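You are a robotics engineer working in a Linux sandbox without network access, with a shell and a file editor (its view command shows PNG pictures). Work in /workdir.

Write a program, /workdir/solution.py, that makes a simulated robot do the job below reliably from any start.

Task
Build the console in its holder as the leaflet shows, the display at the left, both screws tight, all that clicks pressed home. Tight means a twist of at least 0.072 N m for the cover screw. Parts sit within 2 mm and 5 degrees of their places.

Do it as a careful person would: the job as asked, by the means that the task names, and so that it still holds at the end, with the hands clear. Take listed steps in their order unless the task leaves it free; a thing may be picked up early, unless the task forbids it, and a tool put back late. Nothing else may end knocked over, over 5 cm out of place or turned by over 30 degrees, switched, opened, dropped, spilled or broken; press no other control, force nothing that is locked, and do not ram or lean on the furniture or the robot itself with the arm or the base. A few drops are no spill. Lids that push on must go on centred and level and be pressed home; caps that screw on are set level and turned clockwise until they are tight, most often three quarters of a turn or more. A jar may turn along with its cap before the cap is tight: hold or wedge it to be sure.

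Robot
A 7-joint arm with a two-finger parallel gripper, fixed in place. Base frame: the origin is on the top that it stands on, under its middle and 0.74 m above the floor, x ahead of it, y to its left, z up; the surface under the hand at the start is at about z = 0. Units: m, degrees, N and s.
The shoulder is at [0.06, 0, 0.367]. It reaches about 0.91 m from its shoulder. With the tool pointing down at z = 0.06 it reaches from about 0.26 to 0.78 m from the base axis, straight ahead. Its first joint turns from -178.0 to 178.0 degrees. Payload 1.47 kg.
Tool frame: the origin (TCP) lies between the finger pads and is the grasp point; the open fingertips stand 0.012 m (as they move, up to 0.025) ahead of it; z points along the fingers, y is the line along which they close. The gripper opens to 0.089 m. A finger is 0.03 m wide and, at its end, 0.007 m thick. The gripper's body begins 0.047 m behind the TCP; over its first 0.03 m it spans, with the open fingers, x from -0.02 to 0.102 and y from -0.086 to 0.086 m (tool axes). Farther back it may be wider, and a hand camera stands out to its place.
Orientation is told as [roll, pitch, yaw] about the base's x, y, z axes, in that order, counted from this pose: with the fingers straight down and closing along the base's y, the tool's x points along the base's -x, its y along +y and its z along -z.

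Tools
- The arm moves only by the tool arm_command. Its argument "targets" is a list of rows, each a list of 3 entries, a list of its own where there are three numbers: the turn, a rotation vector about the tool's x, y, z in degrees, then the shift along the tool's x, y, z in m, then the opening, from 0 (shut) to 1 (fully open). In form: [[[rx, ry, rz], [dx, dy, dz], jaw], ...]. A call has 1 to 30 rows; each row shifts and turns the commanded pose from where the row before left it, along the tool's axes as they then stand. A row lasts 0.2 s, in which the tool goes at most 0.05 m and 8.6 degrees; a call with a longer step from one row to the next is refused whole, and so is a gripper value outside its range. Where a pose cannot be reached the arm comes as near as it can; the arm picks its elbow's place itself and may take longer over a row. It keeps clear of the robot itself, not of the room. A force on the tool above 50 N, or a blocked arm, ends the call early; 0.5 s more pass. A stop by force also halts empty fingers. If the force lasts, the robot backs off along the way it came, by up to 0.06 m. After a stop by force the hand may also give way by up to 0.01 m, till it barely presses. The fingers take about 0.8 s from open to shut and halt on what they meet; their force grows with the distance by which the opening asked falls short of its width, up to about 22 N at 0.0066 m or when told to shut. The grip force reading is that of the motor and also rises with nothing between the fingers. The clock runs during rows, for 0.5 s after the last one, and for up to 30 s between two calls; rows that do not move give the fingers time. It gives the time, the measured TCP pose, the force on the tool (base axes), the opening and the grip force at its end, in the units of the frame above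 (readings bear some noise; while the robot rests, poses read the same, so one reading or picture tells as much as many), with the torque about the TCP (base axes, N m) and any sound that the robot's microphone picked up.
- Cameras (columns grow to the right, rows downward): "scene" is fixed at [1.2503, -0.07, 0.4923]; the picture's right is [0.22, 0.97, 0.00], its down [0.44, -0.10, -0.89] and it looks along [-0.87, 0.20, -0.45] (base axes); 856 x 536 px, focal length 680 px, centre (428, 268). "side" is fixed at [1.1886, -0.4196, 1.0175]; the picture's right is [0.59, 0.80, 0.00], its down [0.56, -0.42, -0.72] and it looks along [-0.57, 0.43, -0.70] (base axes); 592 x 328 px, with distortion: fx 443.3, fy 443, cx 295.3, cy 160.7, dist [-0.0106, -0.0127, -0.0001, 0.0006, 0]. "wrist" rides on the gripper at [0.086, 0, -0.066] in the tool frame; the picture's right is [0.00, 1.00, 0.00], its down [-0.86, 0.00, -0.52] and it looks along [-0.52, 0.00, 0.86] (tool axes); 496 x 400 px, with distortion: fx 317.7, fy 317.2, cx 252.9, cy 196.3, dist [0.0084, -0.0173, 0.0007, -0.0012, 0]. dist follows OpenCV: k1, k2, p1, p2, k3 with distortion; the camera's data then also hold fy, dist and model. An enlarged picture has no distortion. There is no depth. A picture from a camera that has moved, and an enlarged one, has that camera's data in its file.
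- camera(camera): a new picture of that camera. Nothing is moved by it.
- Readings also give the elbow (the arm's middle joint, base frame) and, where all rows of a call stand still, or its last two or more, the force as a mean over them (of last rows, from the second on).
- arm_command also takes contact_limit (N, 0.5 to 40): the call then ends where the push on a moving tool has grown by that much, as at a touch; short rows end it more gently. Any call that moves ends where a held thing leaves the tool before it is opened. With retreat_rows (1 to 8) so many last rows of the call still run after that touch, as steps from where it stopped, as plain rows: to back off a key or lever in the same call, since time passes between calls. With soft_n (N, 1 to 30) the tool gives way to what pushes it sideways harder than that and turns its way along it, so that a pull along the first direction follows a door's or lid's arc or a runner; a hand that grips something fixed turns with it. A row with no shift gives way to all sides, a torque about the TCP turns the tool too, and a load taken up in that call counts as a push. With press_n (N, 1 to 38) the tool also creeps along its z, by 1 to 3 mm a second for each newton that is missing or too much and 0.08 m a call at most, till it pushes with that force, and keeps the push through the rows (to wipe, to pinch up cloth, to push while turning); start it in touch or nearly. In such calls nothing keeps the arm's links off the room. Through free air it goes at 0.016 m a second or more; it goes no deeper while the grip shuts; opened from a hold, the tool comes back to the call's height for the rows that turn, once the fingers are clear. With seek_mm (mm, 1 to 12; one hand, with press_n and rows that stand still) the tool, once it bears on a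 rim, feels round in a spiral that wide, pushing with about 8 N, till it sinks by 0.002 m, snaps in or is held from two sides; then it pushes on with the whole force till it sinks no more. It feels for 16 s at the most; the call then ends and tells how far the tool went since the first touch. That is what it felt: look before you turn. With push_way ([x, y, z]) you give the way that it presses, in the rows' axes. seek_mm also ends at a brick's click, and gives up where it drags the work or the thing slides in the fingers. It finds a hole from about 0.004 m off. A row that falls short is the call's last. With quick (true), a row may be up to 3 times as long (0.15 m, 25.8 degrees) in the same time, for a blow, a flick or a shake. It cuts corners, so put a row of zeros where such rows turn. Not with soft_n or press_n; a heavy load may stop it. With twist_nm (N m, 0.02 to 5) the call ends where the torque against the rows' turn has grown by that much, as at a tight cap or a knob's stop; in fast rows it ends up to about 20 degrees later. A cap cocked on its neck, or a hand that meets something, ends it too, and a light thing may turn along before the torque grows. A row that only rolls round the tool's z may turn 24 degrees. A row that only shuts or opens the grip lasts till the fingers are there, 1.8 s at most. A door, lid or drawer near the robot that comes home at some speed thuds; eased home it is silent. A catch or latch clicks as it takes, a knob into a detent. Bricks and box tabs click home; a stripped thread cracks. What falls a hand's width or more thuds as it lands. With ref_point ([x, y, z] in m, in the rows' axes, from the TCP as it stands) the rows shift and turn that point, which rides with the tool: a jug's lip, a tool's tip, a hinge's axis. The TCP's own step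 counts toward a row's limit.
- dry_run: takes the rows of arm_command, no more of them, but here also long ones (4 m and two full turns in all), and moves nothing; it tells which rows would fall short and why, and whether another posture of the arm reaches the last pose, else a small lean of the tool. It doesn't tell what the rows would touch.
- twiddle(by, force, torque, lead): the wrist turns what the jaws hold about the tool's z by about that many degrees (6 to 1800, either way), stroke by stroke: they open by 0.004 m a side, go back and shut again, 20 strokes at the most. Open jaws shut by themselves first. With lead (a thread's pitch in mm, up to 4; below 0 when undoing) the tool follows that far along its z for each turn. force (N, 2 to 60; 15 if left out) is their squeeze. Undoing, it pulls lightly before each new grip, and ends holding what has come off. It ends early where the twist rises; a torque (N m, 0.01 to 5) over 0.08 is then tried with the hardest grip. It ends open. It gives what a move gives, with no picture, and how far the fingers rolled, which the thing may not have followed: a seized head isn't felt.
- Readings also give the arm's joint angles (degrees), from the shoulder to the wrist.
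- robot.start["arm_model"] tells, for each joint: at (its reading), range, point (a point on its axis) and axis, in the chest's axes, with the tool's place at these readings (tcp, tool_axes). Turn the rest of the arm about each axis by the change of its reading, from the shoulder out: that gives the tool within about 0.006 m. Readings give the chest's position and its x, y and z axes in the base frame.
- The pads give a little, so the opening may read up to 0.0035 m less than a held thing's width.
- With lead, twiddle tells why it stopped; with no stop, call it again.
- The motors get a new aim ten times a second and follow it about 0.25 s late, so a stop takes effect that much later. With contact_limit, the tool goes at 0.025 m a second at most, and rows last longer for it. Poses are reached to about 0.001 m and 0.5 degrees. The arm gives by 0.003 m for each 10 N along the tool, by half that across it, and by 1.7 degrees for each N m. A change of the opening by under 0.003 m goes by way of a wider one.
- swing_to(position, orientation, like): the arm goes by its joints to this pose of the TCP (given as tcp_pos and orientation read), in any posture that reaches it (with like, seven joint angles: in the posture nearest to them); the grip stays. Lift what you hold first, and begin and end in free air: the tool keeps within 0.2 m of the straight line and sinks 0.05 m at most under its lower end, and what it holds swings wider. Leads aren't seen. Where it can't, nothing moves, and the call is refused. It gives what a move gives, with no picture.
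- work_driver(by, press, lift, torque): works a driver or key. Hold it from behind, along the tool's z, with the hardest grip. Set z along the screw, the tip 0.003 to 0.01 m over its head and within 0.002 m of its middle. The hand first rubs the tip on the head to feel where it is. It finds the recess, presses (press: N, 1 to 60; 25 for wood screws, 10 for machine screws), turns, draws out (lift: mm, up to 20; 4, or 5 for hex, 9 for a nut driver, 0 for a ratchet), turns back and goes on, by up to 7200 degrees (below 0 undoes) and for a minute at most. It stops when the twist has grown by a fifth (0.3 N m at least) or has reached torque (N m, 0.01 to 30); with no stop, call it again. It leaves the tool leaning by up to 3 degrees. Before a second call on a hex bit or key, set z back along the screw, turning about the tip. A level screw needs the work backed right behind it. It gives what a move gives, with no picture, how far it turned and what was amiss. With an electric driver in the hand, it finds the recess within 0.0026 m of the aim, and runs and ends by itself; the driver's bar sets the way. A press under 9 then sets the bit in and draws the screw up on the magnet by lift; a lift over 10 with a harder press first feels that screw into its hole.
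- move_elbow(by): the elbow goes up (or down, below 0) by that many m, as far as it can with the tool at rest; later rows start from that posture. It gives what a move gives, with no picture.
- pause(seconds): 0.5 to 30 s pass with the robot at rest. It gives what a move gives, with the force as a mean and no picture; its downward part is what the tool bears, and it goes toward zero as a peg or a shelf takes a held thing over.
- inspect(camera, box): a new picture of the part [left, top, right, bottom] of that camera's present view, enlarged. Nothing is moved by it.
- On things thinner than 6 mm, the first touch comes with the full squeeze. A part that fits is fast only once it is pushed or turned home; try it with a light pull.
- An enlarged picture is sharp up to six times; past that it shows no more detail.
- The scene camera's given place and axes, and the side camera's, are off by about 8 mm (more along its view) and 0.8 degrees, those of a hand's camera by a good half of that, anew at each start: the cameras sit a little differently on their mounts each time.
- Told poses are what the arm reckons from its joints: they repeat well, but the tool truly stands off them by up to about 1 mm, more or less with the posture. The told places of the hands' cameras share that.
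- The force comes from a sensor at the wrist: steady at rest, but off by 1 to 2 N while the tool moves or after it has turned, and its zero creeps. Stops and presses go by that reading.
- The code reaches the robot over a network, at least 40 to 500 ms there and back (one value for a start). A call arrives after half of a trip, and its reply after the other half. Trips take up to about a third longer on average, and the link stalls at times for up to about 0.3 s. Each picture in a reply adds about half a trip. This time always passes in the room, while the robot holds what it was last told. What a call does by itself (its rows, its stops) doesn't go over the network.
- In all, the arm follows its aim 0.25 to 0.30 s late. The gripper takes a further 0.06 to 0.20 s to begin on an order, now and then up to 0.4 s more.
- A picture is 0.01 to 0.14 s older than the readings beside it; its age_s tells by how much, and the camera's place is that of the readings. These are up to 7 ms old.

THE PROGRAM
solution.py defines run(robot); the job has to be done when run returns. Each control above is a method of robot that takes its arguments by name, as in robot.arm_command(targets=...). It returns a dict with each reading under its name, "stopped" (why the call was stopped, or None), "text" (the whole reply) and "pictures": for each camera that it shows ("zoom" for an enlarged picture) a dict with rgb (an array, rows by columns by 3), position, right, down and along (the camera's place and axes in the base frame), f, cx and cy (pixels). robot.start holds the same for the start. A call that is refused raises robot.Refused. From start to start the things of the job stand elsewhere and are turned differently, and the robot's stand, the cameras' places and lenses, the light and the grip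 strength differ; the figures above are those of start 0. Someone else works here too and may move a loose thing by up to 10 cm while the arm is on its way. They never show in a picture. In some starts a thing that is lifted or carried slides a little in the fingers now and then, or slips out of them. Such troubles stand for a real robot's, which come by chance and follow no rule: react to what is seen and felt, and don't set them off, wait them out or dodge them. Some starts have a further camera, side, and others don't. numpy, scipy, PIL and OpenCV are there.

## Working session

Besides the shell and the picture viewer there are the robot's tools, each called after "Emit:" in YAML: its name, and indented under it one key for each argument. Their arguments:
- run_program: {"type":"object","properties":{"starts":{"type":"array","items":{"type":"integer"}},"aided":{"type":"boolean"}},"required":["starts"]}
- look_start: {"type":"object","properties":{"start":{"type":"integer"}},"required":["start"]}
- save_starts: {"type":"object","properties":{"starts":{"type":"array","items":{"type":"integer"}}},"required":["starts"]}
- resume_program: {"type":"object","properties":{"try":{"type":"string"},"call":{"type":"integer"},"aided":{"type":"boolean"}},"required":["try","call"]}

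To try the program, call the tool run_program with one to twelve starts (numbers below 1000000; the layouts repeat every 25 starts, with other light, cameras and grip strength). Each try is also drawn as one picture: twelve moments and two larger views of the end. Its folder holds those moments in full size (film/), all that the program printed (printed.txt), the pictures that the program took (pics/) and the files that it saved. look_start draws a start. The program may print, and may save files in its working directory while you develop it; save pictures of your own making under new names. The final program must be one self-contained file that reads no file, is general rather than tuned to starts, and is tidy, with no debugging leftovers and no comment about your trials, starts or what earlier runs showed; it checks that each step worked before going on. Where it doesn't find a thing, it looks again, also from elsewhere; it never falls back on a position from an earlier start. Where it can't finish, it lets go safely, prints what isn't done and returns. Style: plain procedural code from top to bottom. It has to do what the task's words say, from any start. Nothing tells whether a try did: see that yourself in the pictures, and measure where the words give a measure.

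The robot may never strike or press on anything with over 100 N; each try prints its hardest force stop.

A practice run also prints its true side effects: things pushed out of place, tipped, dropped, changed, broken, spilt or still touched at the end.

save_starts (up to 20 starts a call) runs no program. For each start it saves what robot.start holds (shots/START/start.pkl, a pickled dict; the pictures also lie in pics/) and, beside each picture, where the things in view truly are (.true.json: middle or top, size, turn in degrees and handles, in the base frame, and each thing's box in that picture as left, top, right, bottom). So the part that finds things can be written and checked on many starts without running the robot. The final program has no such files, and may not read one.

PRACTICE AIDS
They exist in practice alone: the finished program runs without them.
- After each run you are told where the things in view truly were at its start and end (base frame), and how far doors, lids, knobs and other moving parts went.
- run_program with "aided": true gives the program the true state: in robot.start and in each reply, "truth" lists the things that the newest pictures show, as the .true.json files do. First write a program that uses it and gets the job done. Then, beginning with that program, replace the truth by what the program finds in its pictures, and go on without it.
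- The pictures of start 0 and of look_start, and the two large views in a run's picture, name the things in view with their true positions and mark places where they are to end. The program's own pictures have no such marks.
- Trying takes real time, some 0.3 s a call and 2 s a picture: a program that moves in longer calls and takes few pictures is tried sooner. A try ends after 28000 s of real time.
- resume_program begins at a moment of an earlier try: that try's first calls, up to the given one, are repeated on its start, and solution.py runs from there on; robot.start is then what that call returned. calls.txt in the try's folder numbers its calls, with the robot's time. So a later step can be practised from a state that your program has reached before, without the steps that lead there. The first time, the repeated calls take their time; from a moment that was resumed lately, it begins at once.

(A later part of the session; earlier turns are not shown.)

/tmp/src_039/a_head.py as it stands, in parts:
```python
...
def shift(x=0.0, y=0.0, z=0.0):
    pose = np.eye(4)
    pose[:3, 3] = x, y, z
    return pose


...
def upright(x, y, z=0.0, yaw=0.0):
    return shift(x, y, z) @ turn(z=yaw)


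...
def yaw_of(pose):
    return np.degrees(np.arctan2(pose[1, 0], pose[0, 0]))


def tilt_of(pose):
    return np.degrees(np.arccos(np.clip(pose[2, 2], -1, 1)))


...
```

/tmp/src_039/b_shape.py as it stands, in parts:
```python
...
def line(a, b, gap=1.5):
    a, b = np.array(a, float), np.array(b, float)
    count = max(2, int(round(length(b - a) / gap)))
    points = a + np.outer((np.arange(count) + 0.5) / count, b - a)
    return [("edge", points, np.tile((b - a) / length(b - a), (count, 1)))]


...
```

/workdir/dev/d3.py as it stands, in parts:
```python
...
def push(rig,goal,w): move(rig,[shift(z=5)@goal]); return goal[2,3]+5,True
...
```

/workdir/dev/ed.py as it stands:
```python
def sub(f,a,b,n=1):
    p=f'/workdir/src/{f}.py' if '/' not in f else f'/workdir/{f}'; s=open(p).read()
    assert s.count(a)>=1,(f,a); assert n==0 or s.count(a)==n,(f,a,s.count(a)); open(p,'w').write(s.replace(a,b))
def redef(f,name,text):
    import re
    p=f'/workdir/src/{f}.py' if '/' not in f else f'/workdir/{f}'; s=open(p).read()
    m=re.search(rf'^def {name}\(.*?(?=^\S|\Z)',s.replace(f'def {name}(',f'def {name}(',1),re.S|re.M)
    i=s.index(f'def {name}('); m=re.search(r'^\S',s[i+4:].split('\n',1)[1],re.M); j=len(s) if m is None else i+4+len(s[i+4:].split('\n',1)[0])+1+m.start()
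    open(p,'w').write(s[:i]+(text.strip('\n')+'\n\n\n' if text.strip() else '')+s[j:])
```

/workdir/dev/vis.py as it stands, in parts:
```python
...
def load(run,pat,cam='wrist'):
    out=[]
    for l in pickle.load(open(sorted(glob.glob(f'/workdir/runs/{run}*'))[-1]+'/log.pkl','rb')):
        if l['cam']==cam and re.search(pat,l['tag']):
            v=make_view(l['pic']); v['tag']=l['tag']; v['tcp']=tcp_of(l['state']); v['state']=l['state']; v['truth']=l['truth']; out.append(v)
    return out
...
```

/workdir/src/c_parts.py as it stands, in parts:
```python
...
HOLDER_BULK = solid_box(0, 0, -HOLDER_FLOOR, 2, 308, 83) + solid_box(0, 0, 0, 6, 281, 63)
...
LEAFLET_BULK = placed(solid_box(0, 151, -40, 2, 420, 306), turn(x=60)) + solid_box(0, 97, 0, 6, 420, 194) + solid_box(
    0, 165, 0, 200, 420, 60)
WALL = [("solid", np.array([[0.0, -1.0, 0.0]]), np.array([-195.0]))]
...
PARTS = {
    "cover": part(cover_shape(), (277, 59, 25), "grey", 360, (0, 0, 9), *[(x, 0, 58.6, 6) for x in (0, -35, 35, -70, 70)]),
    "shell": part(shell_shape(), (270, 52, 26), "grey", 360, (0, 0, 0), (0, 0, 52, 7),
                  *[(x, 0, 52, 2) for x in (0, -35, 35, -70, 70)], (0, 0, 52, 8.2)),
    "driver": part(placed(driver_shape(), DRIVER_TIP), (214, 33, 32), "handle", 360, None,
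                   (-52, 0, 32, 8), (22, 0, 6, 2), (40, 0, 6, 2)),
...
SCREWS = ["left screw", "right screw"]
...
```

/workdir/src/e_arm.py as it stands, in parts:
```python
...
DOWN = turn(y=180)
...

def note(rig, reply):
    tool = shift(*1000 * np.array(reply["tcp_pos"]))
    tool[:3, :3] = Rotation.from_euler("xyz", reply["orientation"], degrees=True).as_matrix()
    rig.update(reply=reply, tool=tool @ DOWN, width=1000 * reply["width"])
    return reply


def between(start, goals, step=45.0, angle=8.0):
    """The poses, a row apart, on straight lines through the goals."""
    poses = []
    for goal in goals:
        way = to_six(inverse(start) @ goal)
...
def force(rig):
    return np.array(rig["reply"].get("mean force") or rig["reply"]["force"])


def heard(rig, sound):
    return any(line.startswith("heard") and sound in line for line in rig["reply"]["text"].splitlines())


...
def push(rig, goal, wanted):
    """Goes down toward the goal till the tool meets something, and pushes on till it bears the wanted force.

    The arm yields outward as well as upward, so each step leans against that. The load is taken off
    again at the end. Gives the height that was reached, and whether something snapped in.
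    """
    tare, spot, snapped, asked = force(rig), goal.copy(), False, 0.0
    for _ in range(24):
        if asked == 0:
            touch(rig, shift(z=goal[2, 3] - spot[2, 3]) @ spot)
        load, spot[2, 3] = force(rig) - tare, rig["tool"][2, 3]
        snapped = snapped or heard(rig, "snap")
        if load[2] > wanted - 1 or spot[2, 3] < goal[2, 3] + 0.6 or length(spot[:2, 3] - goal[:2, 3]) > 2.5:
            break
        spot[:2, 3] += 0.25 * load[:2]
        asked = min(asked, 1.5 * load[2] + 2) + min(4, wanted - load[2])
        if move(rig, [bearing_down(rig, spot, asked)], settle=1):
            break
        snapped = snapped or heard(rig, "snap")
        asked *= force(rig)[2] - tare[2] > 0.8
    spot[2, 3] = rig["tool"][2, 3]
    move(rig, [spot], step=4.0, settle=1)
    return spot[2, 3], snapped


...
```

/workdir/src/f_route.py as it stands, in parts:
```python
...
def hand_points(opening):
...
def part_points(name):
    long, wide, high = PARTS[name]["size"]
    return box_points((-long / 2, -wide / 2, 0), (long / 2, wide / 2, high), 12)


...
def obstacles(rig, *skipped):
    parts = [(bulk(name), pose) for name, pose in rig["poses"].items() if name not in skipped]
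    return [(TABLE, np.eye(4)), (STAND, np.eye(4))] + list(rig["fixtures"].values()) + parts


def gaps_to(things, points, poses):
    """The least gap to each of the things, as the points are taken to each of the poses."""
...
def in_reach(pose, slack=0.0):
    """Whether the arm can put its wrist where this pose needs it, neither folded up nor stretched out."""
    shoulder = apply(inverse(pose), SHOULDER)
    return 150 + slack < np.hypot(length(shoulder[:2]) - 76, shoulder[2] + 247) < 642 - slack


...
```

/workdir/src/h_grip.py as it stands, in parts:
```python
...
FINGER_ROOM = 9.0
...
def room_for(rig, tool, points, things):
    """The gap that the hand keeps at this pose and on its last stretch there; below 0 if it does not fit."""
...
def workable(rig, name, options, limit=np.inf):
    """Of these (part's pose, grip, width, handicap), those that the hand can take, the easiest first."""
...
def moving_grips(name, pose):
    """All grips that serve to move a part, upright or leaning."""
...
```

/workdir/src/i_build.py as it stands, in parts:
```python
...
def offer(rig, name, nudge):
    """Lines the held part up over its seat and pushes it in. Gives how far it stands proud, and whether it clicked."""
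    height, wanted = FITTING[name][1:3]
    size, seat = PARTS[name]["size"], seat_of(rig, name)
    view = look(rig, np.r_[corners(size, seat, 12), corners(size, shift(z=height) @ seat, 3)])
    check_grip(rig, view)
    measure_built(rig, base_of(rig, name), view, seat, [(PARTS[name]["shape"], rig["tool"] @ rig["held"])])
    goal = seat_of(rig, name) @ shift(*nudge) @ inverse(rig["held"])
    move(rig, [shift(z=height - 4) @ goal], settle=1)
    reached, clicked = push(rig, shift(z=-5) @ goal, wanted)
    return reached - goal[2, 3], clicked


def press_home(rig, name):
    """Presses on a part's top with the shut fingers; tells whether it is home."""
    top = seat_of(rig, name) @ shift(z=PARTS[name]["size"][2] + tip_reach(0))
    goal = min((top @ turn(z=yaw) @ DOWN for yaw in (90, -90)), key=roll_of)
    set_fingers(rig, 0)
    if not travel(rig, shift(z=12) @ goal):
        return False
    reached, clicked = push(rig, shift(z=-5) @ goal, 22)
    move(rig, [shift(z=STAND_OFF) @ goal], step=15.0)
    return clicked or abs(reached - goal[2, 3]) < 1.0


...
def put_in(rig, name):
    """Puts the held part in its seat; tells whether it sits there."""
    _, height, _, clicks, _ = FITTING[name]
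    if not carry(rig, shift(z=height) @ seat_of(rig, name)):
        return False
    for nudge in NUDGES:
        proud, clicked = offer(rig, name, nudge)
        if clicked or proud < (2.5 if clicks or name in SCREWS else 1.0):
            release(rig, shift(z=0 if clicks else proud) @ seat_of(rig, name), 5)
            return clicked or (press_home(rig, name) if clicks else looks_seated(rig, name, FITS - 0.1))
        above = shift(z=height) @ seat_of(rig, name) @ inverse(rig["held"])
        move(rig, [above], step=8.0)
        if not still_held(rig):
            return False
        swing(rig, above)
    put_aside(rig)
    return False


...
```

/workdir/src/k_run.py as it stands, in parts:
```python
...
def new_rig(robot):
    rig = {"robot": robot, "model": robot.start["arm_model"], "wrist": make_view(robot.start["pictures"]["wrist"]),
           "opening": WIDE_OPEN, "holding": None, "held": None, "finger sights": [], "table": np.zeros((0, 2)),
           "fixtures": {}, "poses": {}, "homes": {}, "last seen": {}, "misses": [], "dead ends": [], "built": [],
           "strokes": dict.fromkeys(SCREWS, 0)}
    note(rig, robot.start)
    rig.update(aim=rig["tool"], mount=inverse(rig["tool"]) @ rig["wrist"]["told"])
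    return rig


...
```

```bash
cd /workdir && cp -r src /tmp/src_048 && cat > /tmp/e1.py <<'EOF'
exec(open('/workdir/dev/ed.py').read())
redef('e_arm','note','''
def note(rig, reply):
    """Takes in a reply: the tool's pose, the opening, and whether a catch was last heard to snap in or to pop out."""
    tool = shift(*1000 * np.array(reply["tcp_pos"]))
    tool[:3, :3] = Rotation.from_euler("xyz", reply["orientation"], degrees=True).as_matrix()
    rig.update(reply=reply, tool=tool @ DOWN, width=1000 * reply["width"])
    sounds = " ".join(line for line in reply["text"].splitlines() if line.startswith("heard"))
    if "snap" in sounds or "pop" in sounds:
        rig["snapped"] = sounds.rfind("snap") > sounds.rfind("pop")
    return reply
''')
redef('e_arm','heard','')
sub('e_arm','''    again at the end. Gives the height that was reached, and whether something snapped in.
    """
    tare, spot, snapped, asked = force(rig), goal.copy(), False, 0.0
''','''    again at the end. Gives the height that was reached.
    """
    tare, spot, asked, rig["snapped"] = force(rig), goal.copy(), 0.0, False
''')
sub('e_arm','''        snapped = snapped or heard(rig, "snap")
''','',2)
sub('e_arm','return spot[2, 3], snapped','return spot[2, 3]')
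sub('i_build','Gives how far it stands proud, and whether it clicked.','Gives how far it then stands proud.')
sub('i_build','''    reached, clicked = push(rig, shift(z=-5) @ goal, wanted)
    return reached - goal[2, 3], clicked
''','''    return push(rig, shift(z=-5) @ goal, wanted) - goal[2, 3]
''')
sub('i_build','''    reached, clicked = push(rig, shift(z=-5) @ goal, 22)
''','''    reached = push(rig, shift(z=-5) @ goal, 22)
''')
sub('i_build','return clicked or abs(reached','return rig["snapped"] or abs(reached')
sub('i_build','''        proud, clicked = offer(rig, name, nudge)
        if clicked or proud''','''        proud = offer(rig, name, nudge)
        if rig["snapped"] or proud''')
sub('i_build','return clicked or (press_home','return rig["snapped"] or (press_home')
sub('k_run','''"strokes": dict.fromkeys(SCREWS, 0)}''','''"strokes": dict.fromkeys(SCREWS, 0), "snapped": False}''')
EOF
python /tmp/e1.py; grep -n "heard\|clicked" src/*.py dev/h1.py dev/d3.py; python -c "
import pickle,glob
s=pickle.load(open(glob.glob('/workdir/shots/*/start.pkl')[0],'rb')); print(s.keys()); print(s['text'][:200])"; cat dev/h1.py dev/d3.py
```

```text
src/e_arm.py:14:    """Takes in a reply: the tool's pose, the opening, and whether a catch was last heard to snap in or to pop out."""
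src/e_arm.py:18:    sounds = " ".join(line for line in reply["text"].splitlines() if line.startswith("heard"))
dev/h1.py:93:                if l.startswith('heard'): say('!'+l[:100] if 'snap' not in l else l[:60])
dict_keys(['stopped', 'text', 'time', 'tcp_pos', 'orientation', 'force', 'wrist_torque', 'width', 'finger_force', 'joint angles', 'elbow', 'chest position', 'chest axes', 'pictures', 'arm_model'])
time: 0.0
tcp_pos: [0.4595, -0.1837, 0.2904]
orientation: [0.0, -0.1, -0.1]
force: [0.0, 0.0, 0.0]
wrist_torque: [0.0, 0.0, 0.0]
width: 0.0889
finger_force: 0.0
joint angles: [-29.2, -3.3, 4.5, 127.0,

# ---- dev harness
import pickle, time, traceback, base64, zlib
np.set_printoptions(precision=1,suppress=True,linewidth=200)
LOG=[]; STACK=[]; CALLS=[0]; NOW=[0.0]; TRACE=[]; RIGS={}
def say(*a):
    TRACE.append('%4d %6.1f '%(CALLS[0],NOW[0])+'  '*len(STACK)+' '.join(str(x) for x in a))
def short(x):
    if isinstance(x,np.ndarray) and x.shape==(4,4):
        return '<%.1f %.1f %.1f y%.1f t%.1f>'%(*x[:3,3],yaw_of(x),min(tilt_of(x),tilt_of(x@DOWN)))
    if isinstance(x,(float,np.floating)): return '%.3g'%x if abs(x)<10 else '%.1f'%x
    if isinstance(x,(tuple,list)): return '('+' '.join(short(y) for y in x[:5])+')'
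    if isinstance(x,dict) or callable(x) or hasattr(x,'__next__'): return ''
    return str(x)
def keep(rig,v,tag):
    LOG.append(dict({k:v[k] for k in('f','centre','pose','tool','told')},png=cv2.imencode('.png',v['rgb'])[1],tag=tag,width=rig['width'],mount=rig['mount'],fits=[])); v['log']=LOG[-1]; v['n']=len(LOG)-1
_look=look
def look(rig,points=None):
    v=_look(rig,points)
    if 'panorama' not in STACK: keep(rig,v,'/'.join(s[:9] for s in STACK[-2:])+':'+str(CALLS[0]))
    return v
_pan=panorama
def panorama(rig):
    STACK.append('panorama'); v=_pan(rig); STACK.pop(); keep(rig,v,'pan'); say('panorama',len(LOG)-1); return v
_refine=refine
def refine(shape,pose,views,*a,**k):
    r=_refine(shape,pose,views,*a,**k)
    if not set(STACK)&{'spot_parts','calibrate_mount','find_leaflet','fit_fallen','close_fit'}:
        n=next((n for n in PARTS if PARTS[n]['shape'] is shape),'holder' if shape is HOLDER else shape)
        for v in views:
            if 'log' in v: v['log']['fits']=[f for f in v['log']['fits'] if not(f[0] is n or (isinstance(n,str) and f[0]==n))]+[(n,r[0])]
        if 'measure_driver' not in STACK: say('refine',n if isinstance(n,str) else '',[v.get('n') for v in views],'%.2f'%r[1],to_six(inverse(pose)@r[0]).round(2).tolist())
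    return r
_cf=close_fit
def close_fit(n,pose,views):
    r=_cf(n,pose,views)
    for v in views: v['log']['fits']=[(n,r[0])]
    TRACE[-1]+=str([v['n'] for v in views]); return r
_ln=look_near
def look_near(rig,n):
    _ln(rig,n); f=known_form(rig,n)
    for l in LOG[-2:]: l['fits']=[(f,rig['poses'][f])] if f else []; l['near']=(n,rig['last seen'][n])
    return f,rig['poses'].get(f)
def traced(name,extra=None):
    f=globals()[name]
    def g(*a,**k):
        at=len(TRACE); say(name,*[short(x) for x in a]); STACK.append(name)
        try: r=f(*a,**k)
        finally: STACK.pop()
        tail='-> '+short(r)+(' '+extra(a[0]) if extra else '')
        if len(TRACE)==at+1: TRACE[-1]+=' '+tail
        else: say(name,tail)
        return r
    globals()[name]=g
FORCE=lambda rig:'F%s w%.1f'%(force(rig),rig['width'])
for n in 'survey holder_bearing calibrate_mount find_leaflet travel approach relocate set_down put_in offer press_home looks_seated put_aside fetch tip_driver line_up_driver lay_driver_down put_driver_back plan_move tipping_site stand_up fell_into_seat lies_in_seat look_near fit_fallen close_fit'.split():
    if n in globals(): traced(n)
for n in 'take release lower push'.split(): traced(n,FORCE)
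traced('check_grip',lambda rig:str(to_six(rig['held'])))
traced('measure_driver',lambda rig:str(driver_tip(rig)))
traced('drive',lambda rig:FORCE(rig)+' z%.1f'%rig['tool'][2,3])
traced('stroke')
_spot=spot_parts
def spot_parts(rig,views):
    had=set(rig['poses']); STACK.append('spot_parts'); _spot(rig,views); STACK.pop()
    for n in rig['poses']:
        if n not in had: say('spotted',n,short(rig['poses'][n]))
    for v in views: v['log']['fits']=list(rig['poses'].items())
    say('unknown:',[n for n in THINGS if not known_form(rig,n)])
_travel=travel
def travel(rig,goal,*a):
    state=dict({k:v for k,v in rig.items() if k not in('robot','reply','finger sights','wrist')},reply={'joint angles':rig['reply']['joint angles']}); state=pickle.dumps((state,goal)); c=CALLS[0]
    ok=_travel(rig,goal,*a)
    if not ok: RIGS[-c]=state; say('!travel failed',-c,rig['reply']['joint angles'],short(rig['tool']))
    return ok
def marked(name):
    f=globals()[name]
    def g(rig,*a):
        RIGS[CALLS[0]]=pickle.dumps((name,a,{k:v for k,v in rig.items() if k not in('robot','reply','finger sights','wrist')},{k:v for k,v in rig['wrist'].items() if k in('f','centre','told')}))
        return f(rig,*a)
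    globals()[name]=g; traced(name)
for n in('fit_part','tighten_screws','tighten'): marked(n)
class Spy:
    def __init__(s,r): s.r=r; s.start=r.start; s.Refused=r.Refused
    def __getattr__(s,k):
        def f(**a):
            CALLS[0]+=1
            try: r=getattr(s.r,k)(**a)
            except s.Refused as e: say('!REFUSED',k,str(e)[:200]); raise
            NOW[0]=r.get('time',NOW[0])
            if r.get('stopped') and 'contact_limit' not in a: say('!STOP',k,r['stopped'][:160])
            for l in r['text'].splitlines():
                if l.startswith('heard'): say('!'+l[:100] if 'snap' not in l else l[:60])
            return r
        return f
_run=run
def run(robot):
    t=time.process_time()
    try: _run(Spy(robot))
    except Exception: traceback.print_exc()
    print('calls',CALLS[0],'time %.0f cpu %.0f'%(NOW[0],time.process_time()-t),'odd',sum('!' in l for l in TRACE))
    pickle.dump(LOG,open('log.pkl','wb')); pickle.dump(RIGS,open('rigs.pkl','wb')); open('trace.txt','w').write('\n'.join(TRACE)+'\n')
"""kinematic smoke test of the whole job: d3.py LAYOUTS"""
import sys; BB=sys.argv[1:]; sys.argv=['x']
exec(open('/workdir/dev/d2.py').read())
import os, traceback
class Refused(Exception): pass
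class Fake:
    Refused=Refused
    def __init__(s,st): s.start=st; s.q=np.array(st['joint angles']); s.m={'model':st['arm_model']}; r={}; note(r,st); s.T=r['tool']; s.w=88.9; s.obj=0; s.t=0; s.turned=0
    def rep(s,stop=None):
        if stop: OUT.append('STOP '+'/'.join(STACK[-3:]))
        return {'tcp_pos':s.T[:3,3]/1000,'orientation':Rotation.from_matrix((s.T@DOWN)[:3,:3]).as_euler('xyz',degrees=True),'width':s.w/1000,'stopped':stop,'joint angles':s.q.round(1).tolist(),'force':[0,0,0],'wrist_torque':[0,0,max(0,s.turned-2200)*.006],'text':'','time':s.t}
    def arm_command(s,targets,**k):
        assert 1<=len(targets)<=30,len(targets)
        for r,d,j in targets:
            if length(d)>.05 or length(r)>(24 if length(r[:2])<.3 else 8.6): raise Refused(f'long row {r} {d}')
            T=s.T@shift(*1000*np.array(d))@turn(*r); q=posture(s.m,T,s.q); s.t+=.2
            if q is None: return s.rep('falls short')
            s.T,s.q,s.w=T,q,max(j*88.9,s.obj)
            if 'stroke' in STACK and (r[2]>0 or r[2]>-2): s.turned+=r[2]
            if s.w>s.obj+1: s.obj=0
        return s.rep()
    def swing_to(s,position,orientation,like):
        T=shift(*1000*np.array(position)); T[:3,:3]=Rotation.from_euler('xyz',orientation,degrees=True).as_matrix(); T=T@DOWN; q=posture(s.m,T,like)
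        if q is None: q=np.array(like)
        s.T,s.q=T,q; s.t+=2; return s.rep()
def look(rig,points=None): return {'hiders':[],'pose':rig['tool']@rig['mount']}
def refine(shape,pose,*a,**k): return pose,.9
def search(shape,poses,*a,**k): return poses[len(poses)//2],.9
def match(name,guess,*a,**k): return guess[0],.9
def measure_driver(rig,s): return True
def push(rig,goal,w): move(rig,[shift(z=5)@goal]); return goal[2,3]+5,True
def locate(rig,name):
    if not known_form(rig,name):
        L=rig['last seen'][name]; rig['poses'][name]=upright(*L[:2,3],0,yaw_of(L))
        if tilt_of(L)<70: OUT.append('lost '+name)
    return known_form(rig,name)
def topple(rig,rng):
    for n in THINGS:
        if 'toppled '+n in PARTS and rig['poses'][n][2,3]<3:
            rig['last seen'][n]=rig['poses'].pop(n); rig['poses']['toppled '+n]=rig['last seen'][n]@turn(z=rng.uniform(0,360))
_take=take
def take(rig,name,pose,grip,width):
    def sf(rig,o): F.obj=width if o==0 else 0; _sf(rig,o)
    global set_fingers; _sf=set_fingers; set_fingers=sf
    try: return _take(rig,name,pose,grip,width)
    finally: set_fingers=_sf
_stroke=stroke
def stroke(rig,n,s): _stroke(rig,n,s); return .2*(F.turned>2190)
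_tighten=tighten
def tighten(rig,name): F.turned=0; return _tighten(rig,name)
def real_world(s):
    import glob
    for f in sorted(glob.glob('/workdir/runs/0*_start*/rigs.pkl'))[::-1]:
        if int(f.split('start')[1].split('/')[0])%25!=s: continue
        R=pickle.load(open(f,'rb')); ks=[k for k in R if k>0]
        if not ks: continue
        _,a,r,_=pickle.loads(R[min(ks)])
        if a==('shell',) and len(r['poses'])==len(THINGS):
            r['fixtures']={k:({'wall':WALL,'holder':HOLDER_BULK,'leaflet':LEAFLET_BULK}[k],v[1]) for k,v in r['fixtures'].items()}
            return {k:r[k] for k in('holder','poses','table','fixtures')}
    raise RuntimeError('no survey')
def survey(rig):
    w=real_world(S%25); rig.update(w); P=rig['poses']; H=rig['holder']; rng=np.random.default_rng(S)
    if 'TOPPLE' in os.environ: topple(rig,rng)
    travel(rig,vantage(bearing_of(H),*OVERVIEWS[0][1:]))
_h=open('/workdir/dev/h1.py').read()
_h=_h[:_h.index('def keep(')]+_h[_h.index('def traced('):_h.index('_spot=')]+_h[_h.index('_travel='):_h.index('class Spy')]
exec(_h)
for S in map(int,BB):
    OUT=[]; TRACE.clear(); RIGS.clear(); F=Fake(pickle.load(open(f'/workdir/shots/{S%25}/start.pkl','rb'))); _p=print; print=lambda *a:OUT.append(a[0][:70])
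    try: run(F)
    except Exception: traceback.print_exc()
    print=_p; print(S,'%.0f'%F.t,sum('!' in l for l in TRACE),OUT[:3],OUT[-1:] if len(OUT)>3 else '',flush=True)
    os.makedirs(f'/workdir/runs/fake_{S}',exist_ok=True); open(f'/workdir/runs/fake_{S}/trace.txt','w').write('\n'.join(TRACE)); pickle.dump(RIGS,open(f'/workdir/runs/fake_{S}/rigs.pkl','wb'))
```

```bash
cd /workdir && sed -i 's/def push(rig,goal,w): move(rig,\[shift(z=5)@goal\]); return goal\[2,3\]+5,True/def push(rig,goal,w): move(rig,[shift(z=5)@goal]); rig["snapped"]=True; return goal[2,3]+5/' dev/d3.py && tail -32 runs/048_start112/trace.txt | cut -c1-200; cat dev/t2.py; cat src/f_route.py
```

```text
 139  125.0     offer -> (-0.28 False)
 139  125.0     release  <351.7 250.2 12.6 y0.1 t0.0> 5 -> None F[ 0.   0.1 -0.2] w28.8
 141  128.0     looks_seated  display board 0.45
 144  129.5       refine display board [23, 24] 0.83 [0.04, -0.08, 0.45, -0.0, -0.0, -0.03]
 144  129.5       refine display board [23, 24] 0.83 [-0.23, -0.08, -0.4, -0.0, -0.0, -0.03]
 144  129.5       refine display board [23, 24] 0.82 [-0.5, -0.08, -1.42, -0.0, -0.0, -0.03]
 144  129.5       refine display board [23, 24] 0.87 [-1.17, -0.07, -2.76, -0.0, -0.0, -0.03]
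 144  129.5       refine display board [23, 24] 0.85 [-0.53, -0.33, 0.31, -0.0, -0.0, -0.02]
 144  129.5       refine display board [23, 24] 0.83 [-0.1, -0.03, -0.13, 0.12, -0.09, 0.01]
 144  129.5     looks_seated -> True
 144  129.5   put_in -> True
 144  129.5 fit_part -> None
 144  129.5 fit_part  key board
 144  129.5   fetch  key board ((<-4.5 0.0 28.7 y180.0 t0.0> 12 1.17) (<-4.5 -0.0 28.7 y-0.0 t0.0> 12 0.0125))
 144  129.5     take  key board <-30.2 255.9 -0.0 y-104.2 t0.0> <-4.5 0.0 28.7 y180.0 t0.0> 12
 145  131.1       approach  key board <-30.2 255.9 -0.0 y-104.2 t0.0> <-4.5 0.0 28.7 y180.0 t0.0>
 145  131.1         travel  <-16.8 308.7 98.7 y75.8 t0.0> <-29.1 260.2 28.7 y75.8 t0.0> -> True
 148  133.9         close_fit key board <-30.2 255.9 -0.0 y-104.2 t0.0> ()[25] -> (<-30.8 254.9 -1.9 y-104.3 t0.0> 0.954)
 150  136.0         close_fit key board <-30.8 254.9 -1.9 y-104.3 t0.0> ( )[25, 26] -> (<-30.8 254.9 -1.9 y-104.3 t0.0> 0.258)
 150  136.0       approach -> None
 150  136.0     take -> False F[-1.7 -0.1 -0.4] w20.9
 150  136.0     look_near  key board
 150  136.0       travel  <-62.7 348.1 318.0 y109.4 t11.6> -> True
 164  141.7       panorama 27
 164  141.7       travel  <52.3 369.0 318.0 y91.2 t11.6> -> True
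 176  145.2       panorama 28
 176  145.2       spotted key board <-14.9 208.0 -0.0 y-105.0 t0.0>
 176  145.2       unknown: []
 176  145.2       refine key board [27, 28] 0.88 [0.35, 0.04, -0.55, -0.0, 0.0, 0.06]
 176  145.2     look_near -> (key board <-14.9 208.0 -0.0 y-105.0 t0.0>)
 176  145.2     relocate  key board ((<-4.5 0.0 28.7 y180.0 t0.0> 12 1.17) (<-4.5 -0.0 28.7 y-0.0 t0.0> 12 0.0125))
 176  145.2       plan_move  key board  -> None
"""why did a travel fail: t2.py RUN [call]"""
import sys; AA=sys.argv[1:]; sys.argv=['x']
exec(open('/workdir/dev/v2.py').read())
np.set_printoptions(precision=0,suppress=True,linewidth=170)
R=pickle.load(open(f'runs/{AA[0]}/rigs.pkl','rb')); c=-int(AA[1]) if AA[1:] else max(k for k in R if k<0); rig,G=pickle.loads(R[c])
rig['fixtures']['wall']=(WALL,rig['fixtures']['wall'][1])
names=['table','stand',*rig['fixtures'],*[n for n in rig['poses'] if n!=rig['holding']]]
rig.setdefault('dead ends',[])
def tight(P): g=gaps_to(th,pts,P); return [(names[i],round(float(g[i]),1)) for i in np.argsort(g)[:3]]
pts,th=moving_points(rig),obstacles(rig,rig['holding'])
print(c,rig['holding'],'from',to_six(rig['tool']),rig['reply']['joint angles'],tight([rig['tool']]),'to',to_six(G),tight([G]))
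w0=way_up(rig['aim'],pts,th); w=way_up(G,pts,th); print('way0',w0 and w0[-1][:3,3],'way',w and w[-1][:3,3],'post',postures(rig,G),len(clear_postures(rig,G)))
if w0: rig['reply']['joint angles']=posture(rig,w0[-1],rig['reply']['joint angles'])
for f in clear_postures(rig,G) if w else ():
    a=posture(rig,w[-1],f); print(a,swings_to(rig,a,pts,th) if a is not None else None)
# ---------------------------------------------------------------- getting about

TABLE = [("solid", np.array([[0.0, 0.0, 1.0]]), np.zeros(1))]
CRUISING_HEIGHT = 70.0
STAND_OFF = 45.0
LEAST_LIFT = 9.0
JOINT_STEP = np.array([2, 2, 3, 3, 5, 5, 8])


def box_points(low, high, gap):
    """Points all over the faces of a box."""
    axes = [np.linspace(a, b, int(abs(b - a) / gap) + 2) for a, b in zip(low, high)]
    points = np.stack(np.meshgrid(*axes), -1).reshape(-1, 3)
    return points[np.any((points == low) | (points == high), 1)]


HAND_BODY = np.concatenate([box_points(*box) for box in (
    ((-22, -55, -90), (36, 55, -45), 12), ((76, -15, -106), (115, 15, -64), 10), ((-57, -20, -125), (-30, 20, -82), 11),
    ((-40, -53, -180), (75, 53, -110), 27), ((-45, -45, -300), (45, 45, -210), 31))])


def hand_points(opening):
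    tip, half = tip_reach(opening), opening / 2
    finger = np.concatenate([box_points((-13, half, tip - 1), (13, half + 7, tip), 5),
                             box_points((-16, half, tip - 40), (16, half + 7, tip - 3), 8),
                             box_points((-9, half + 12, tip - 30), (9, half + 13, tip - 10), 10),
                             box_points((-16, half + 13, -50), (20, half + 46, tip - 48), 13)])
    return np.concatenate([finger, finger * [1, -1, 1], HAND_BODY])


def part_points(name):
    long, wide, high = PARTS[name]["size"]
    return box_points((-long / 2, -wide / 2, 0), (long / 2, wide / 2, high), 12)


def moving_points(rig):
    """Points on the hand and on the part that it holds, in the tool's frame."""
    hand = hand_points(rig["width"])
    return np.r_[hand, apply(rig["held"], part_points(rig["holding"]))] if rig["holding"] else hand


def bulk(name):
    long, wide, high = PARTS[name]["size"]
    if name in ("cover", "shell", "display board", "key board"):
        return [item for item in PARTS[name]["shape"] if item[0] == "solid"]
    return solid_round(0, 0, 0, high, long / 2) if long == wide else solid_box(0, 0, 0, high, long, wide)


def obstacles(rig, *skipped):
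    parts = [(bulk(name), pose) for name, pose in rig["poses"].items() if name not in skipped]
    return [(TABLE, np.eye(4)), (STAND, np.eye(4))] + list(rig["fixtures"].values()) + parts


def gaps_to(things, points, poses):
    """The least gap to each of the things, as the points are taken to each of the poses."""
    points, least = np.concatenate([apply(pose, points) for pose in poses]).astype(np.float32).T, []
    for shape, pose in things:
        solids = [(normals.astype(np.float32), limits.astype(np.float32)) for _, normals, limits in placed(shape, pose)]
        least.append(min((normals @ points - limits[:, None]).max(0).min() for normals, limits in solids))
    return np.array(least)


def in_reach(pose, slack=0.0):
    """Whether the arm can put its wrist where this pose needs it, neither folded up nor stretched out."""
    shoulder = apply(inverse(pose), SHOULDER)
    return 150 + slack < np.hypot(length(shoulder[:2]) - 76, shoulder[2] + 247) < 642 - slack


def arm_is_clear(rig, angles):
    joints = arm_at(rig, angles)[0]
    links = np.concatenate([np.linspace(joints[a], joints[b], 8) for a, b in ((2, 3), (3, 4), (4, 6))])
    return gaps_to([(TABLE, np.eye(4)), *rig["fixtures"].values()], links, [np.eye(4)]).min() > 60


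def clear_postures(rig, goal):
    return [angles for angles in postures(rig, goal) if arm_is_clear(rig, angles)] if in_reach(goal) else []


def way_up(pose, points, things, height=CRUISING_HEIGHT):
    """Poses from this one up to the cruising height, if need be drawing away from what overhangs it."""
    rise = shift(z=max(0.0, height - apply(pose, points)[:, 2].min()))
    outward = pose[:2, 3] - SHOULDER[:2]
    outward = outward / length(outward) * (1 if length(outward) < 450 else -1)
    margins = np.minimum(5.0, gaps_to(things, points, [pose]) - 1)
    for distance in (0, 40, 80, 130, 180):
        away = shift(*distance * outward)
        for first in (40, LEAST_LIFT) if distance else (0,):
            lift = shift(z=min(first, rise[2, 3]))
            way = [pose] + [lift @ pose, lift @ away @ pose] * (first > 0) + [rise @ away @ pose]
            poses = between(pose, way[1:], 12.0)
            if all(map(in_reach, poses)) and gaps_to(things, points, way[-1:]).min() > 14:
                if np.all(gaps_to(things, points, poses) > margins):
                    return way
    return None


def follow(rig, angles, way):
    """The postures by which the arm goes along a way, from this one at its start; empty if it cannot."""
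    trail = [angles]
    for pose in between(way[0], way[1:]):
        trail.append(posture(rig, pose, trail[-1]))
        if trail[-1] is None:
            return []
    return trail


def swing_is_clear(rig, first, last, points, things):
    steps = np.linspace(first, last, int(np.abs((last - first) / JOINT_STEP).max()) + 2)
    return gaps_to(things, points, [arm_at(rig, angles)[2] for angles in steps[1:]]).min() > 12


def swings_to(rig, last, points, things):
    """Postures by way of which the arm gets to the last one clear of all things, or None."""
    stops = [np.array(rig["reply"]["joint angles"], float), last]
    if swing_is_clear(rig, *stops, points, things):
        return [last]
    for angles in stops[:2]:
        pose = arm_at(rig, angles)[2]
        arm = pose[:2, 3] - SHOULDER[:2]
        for lift, inward in ((50, 0), (60, 0.5), (120, 0), (120, 1), (220, 1), (300, 1)):
            stops.append(posture(rig, shift(*inward * arm * (430 / length(arm) - 1), lift) @ pose, angles))
    stops = np.array([angles * [ahead, 1, 1, 1, 1, 1, 1] for ahead in (1, 0) for angles in stops if angles is not None])
    costs = 10 + length((stops - stops[:, None]) / JOINT_STEP)
    while True:
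        before, route = shortest_path(costs, indices=0, return_predecessors=True)[1], [1]
        while route[0] > 0:
            route.insert(0, before[route[0]])
        if route[0] < 0:
            return None
        blocked = [(a, b) for a, b in zip(route, route[1:]) if not swing_is_clear(rig, stops[a], stops[b], points, things)]
        if not blocked:
            return list(stops[route[1:]])
        costs[tuple(np.transpose(blocked))] = np.inf


def rise(rig, height=CRUISING_HEIGHT):
    """Takes the hand up till it and what it holds are that high."""
    points, things, lifted = moving_points(rig), obstacles(rig, rig["holding"]), shift(z=LEAST_LIFT) @ rig["aim"]
    backing = [rig["aim"], lifted, lifted @ shift(z=-STAND_OFF)]
    way = way_up(rig["aim"], points, things, height) or backing + (way_up(backing[-1], points, things, height) or [])
    if length((way[-1] - way[0])[:3, 3]) > 8:
        move(rig, way[1:], step=30.0, settle=0)


def cross_to(rig, goal, stops):
    """Swings the arm through these postures, the last of which is the goal's; tells whether it got there."""
    for angles in stops:
        first = np.array(rig["reply"]["joint angles"])
        stages = np.linspace(first, angles, int(np.abs(angles - first)[:6].max() / 70) + 2)
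        for start, end in zip(stages, stages[1:]):
            pose = goal if np.allclose(end, stops[-1]) else arm_at(rig, end)[2]
            try:
                stopped = swing(rig, pose, end)
            except rig["robot"].Refused:
                stopped = move(rig, [arm_at(rig, part)[2] for part in np.linspace(start, end, 13)[1:-1]] + [pose], settle=1)
            if stopped or np.abs(end - rig["reply"]["joint angles"]).max() > 30:
                return False
    return True


def travel(rig, goal, onward=None):
    """Takes the hand and what it holds to a pose: up, across by the joints, and down. Tells whether it got there.

    The arm arrives in a posture from which it can go on to the onward pose.
    """
    points, things = moving_points(rig), obstacles(rig, rig["holding"])
    onward = goal if onward is None else onward
    finals = clear_postures(rig, onward)
    finals.sort(key=lambda angles: strain(angles) + length(angles - rig["reply"]["joint angles"]) / (60 if rig["holding"] else 400))
    for height in (CRUISING_HEIGHT, 150.0, 230.0):
        way = way_up(goal, points, things, height)
        for final in finals if way else ():
            rise(rig, height)
            if rig["holding"] and not still_held(rig):
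                return False
            trail = follow(rig, final, [onward] + way)
            stops = trail and swings_to(rig, trail[-1], points, things)
            if stops and cross_to(rig, way[-1], stops):
                return not move(rig, way[-2::-1], step=30.0, settle=1) and length((rig["tool"] - goal)[:3, 3]) < 4
            if rig["holding"] and not still_held(rig):
                return False
    return False
```

```bash
cd /workdir && cat > /tmp/k1.py <<'EOF'
import sys; AA=sys.argv[1:]; sys.argv=['x']
exec(open('/workdir/dev/v2.py').read())
np.set_printoptions(precision=1,suppress=True,linewidth=170)
R=pickle.load(open('runs/048_start112/rigs.pkl','rb'))
_,a,rig,_=pickle.loads(R[max(R)]); print(a)
rig['fixtures']={k:({'wall':WALL,'holder':HOLDER_BULK,'leaflet':LEAFLET_BULK}[k],v[1]) for k,v in rig['fixtures'].items()}
n='key board'; P=rig['poses'][n]=upright(-14.9,208,0,-105)
names=['table','stand',*rig['fixtures'],*[k for k in rig['poses'] if k!=n]]
th=obstacles(rig,n)
print(dict(zip(names,gaps_to(th,part_points(n),[P]).round())))
for g in [(-4.5,0,12,3),(32,None,6,17),(-25.5,0,12,3),(-36,0,12,3),(-36,90,12,3),(-44,0,12,3),(-42,0,40,0.4)]:
    PARTS[n]['grips']=[g]
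    O=moving_grips(n,P)
    rooms=[room_for(rig,p@gr,hand_points(w+FINGER_ROOM),th) for p,gr,w,_ in O]
    W=list(workable(rig,n,O))
    print(g,len(O),sum(r>0 for r in rooms),len(W),[(round(tilt_of(p@gr@DOWN)),round(yaw_of(p@gr))) for p,gr,w in W][:6])
    if g[1]==0:
        for p,gr,w,_ in O:
            G=gaps_to(th,hand_points(w+9),[p@gr]); print('    ',round(tilt_of(p@gr@DOWN)),round(yaw_of(p@gr)),(p@gr)[:3,2],in_reach(p@gr,5),[(names[i],round(float(G[i]))) for i in np.argsort(G)[:2]]) if g[0]==-36 else 0
EOF
python /tmp/k1.py
```

```text
('key board',)
{'table': np.float32(0.0), 'stand': np.float32(35.0), 'holder': np.float32(250.0), 'leaflet': np.float32(211.0), 'wall': np.float32(443.0), 'cover': np.float32(435.0), 'shell': np.float32(267.0), 'driver': np.float32(595.0), 'screw block': np.float32(716.0), 'display board': np.float32(288.0), 'safety tag': np.float32(579.0), 'red button': np.float32(471.0), 'yellow button': np.float32(477.0), 'green button': np.float32(643.0), 'knob': np.float32(427.0), 'beeper': np.float32(134.0), 'left screw': np.float32(512.0), 'right screw': np.float32(596.0), 'window': np.float32(156.0)}
(-4.5, 0, 12, 3) 20 0 0 []
(32, None, 6, 17) 240 0 0 []
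(-25.5, 0, 12, 3) 20 4 4 [(32, 75), (48, -105), (40, -105), (56, -105)]
(-36, 0, 12, 3) 20 7 7 [(32, 75), (24, 75), (15, 75), (32, -105), (40, -105), (48, -105)]
     0 75 [-0. -0. -1.] True [('stand', -9), ('table', 3)]
     15 75 [ 0.1  0.2 -1. ] True [('stand', -14), ('table', 3)]
     15 75 [-0.1 -0.3 -1. ] True [('table', 3), ('stand', 6)]
     24 75 [ 0.1  0.4 -0.9] True [('stand', -18), ('table', 3)]
     24 75 [-0.1 -0.4 -0.9] True [('table', 3), ('stand', 10)]
     32 75 [ 0.1  0.5 -0.8] True [('stand', -18), ('table', 3)]
     32 75 [-0.1 -0.5 -0.8] True [('table', 3), ('stand', 16)]
     40 75 [ 0.2  0.6 -0.8] True [('stand', -18), ('table', 3)]
     48 75 [ 0.2  0.7 -0.7] True [('stand', -18), ('table', 3)]
     56 75 [ 0.2  0.8 -0.6] True [('stand', -18), ('table', 3)]
     0 -105 [ 0.  0. -1.] True [('stand', -15), ('table', 3)]
     15 -105 [-0.1 -0.2 -1. ] True [('stand', -7), ('table', 3)]
     15 -105 [ 0.1  0.3 -1. ] True [('stand', -18), ('table', 3)]
     24 -105 [-0.1 -0.4 -0.9] True [('stand', 2), ('table', 3)]
     24 -105 [ 0.1  0.4 -0.9] True [('stand', -18), ('table', 3)]
     32 -105 [-0.1 -0.5 -0.8] True [('table', 3), ('stand', 11)]
     32 -105 [ 0.1  0.5 -0.8] True [('stand', -18), ('table', 3)]
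     40 -105 [-0.2 -0.6 -0.8] True [('table', 3), ('stand', 19)]
     48 -105 [-0.2 -0.7 -0.7] True [('table', 3), ('stand', 26)]
     56 -105 [-0.2 -0.8 -0.6] True [('table', 3), ('stand', 26)]
(-36, 90, 12, 3) 20 0 0 []
(-44, 0, 12, 3) 20 8 8 [(15, 75), (24, 75), (32, 75), (32, -105), (40, -105), (24, -105)]
(-42, 0, 40, 0.4) 20 8 8 [(15, 75), (24, 75), (32, 75), (24, -105), (32, -105), (40, -105)]
```

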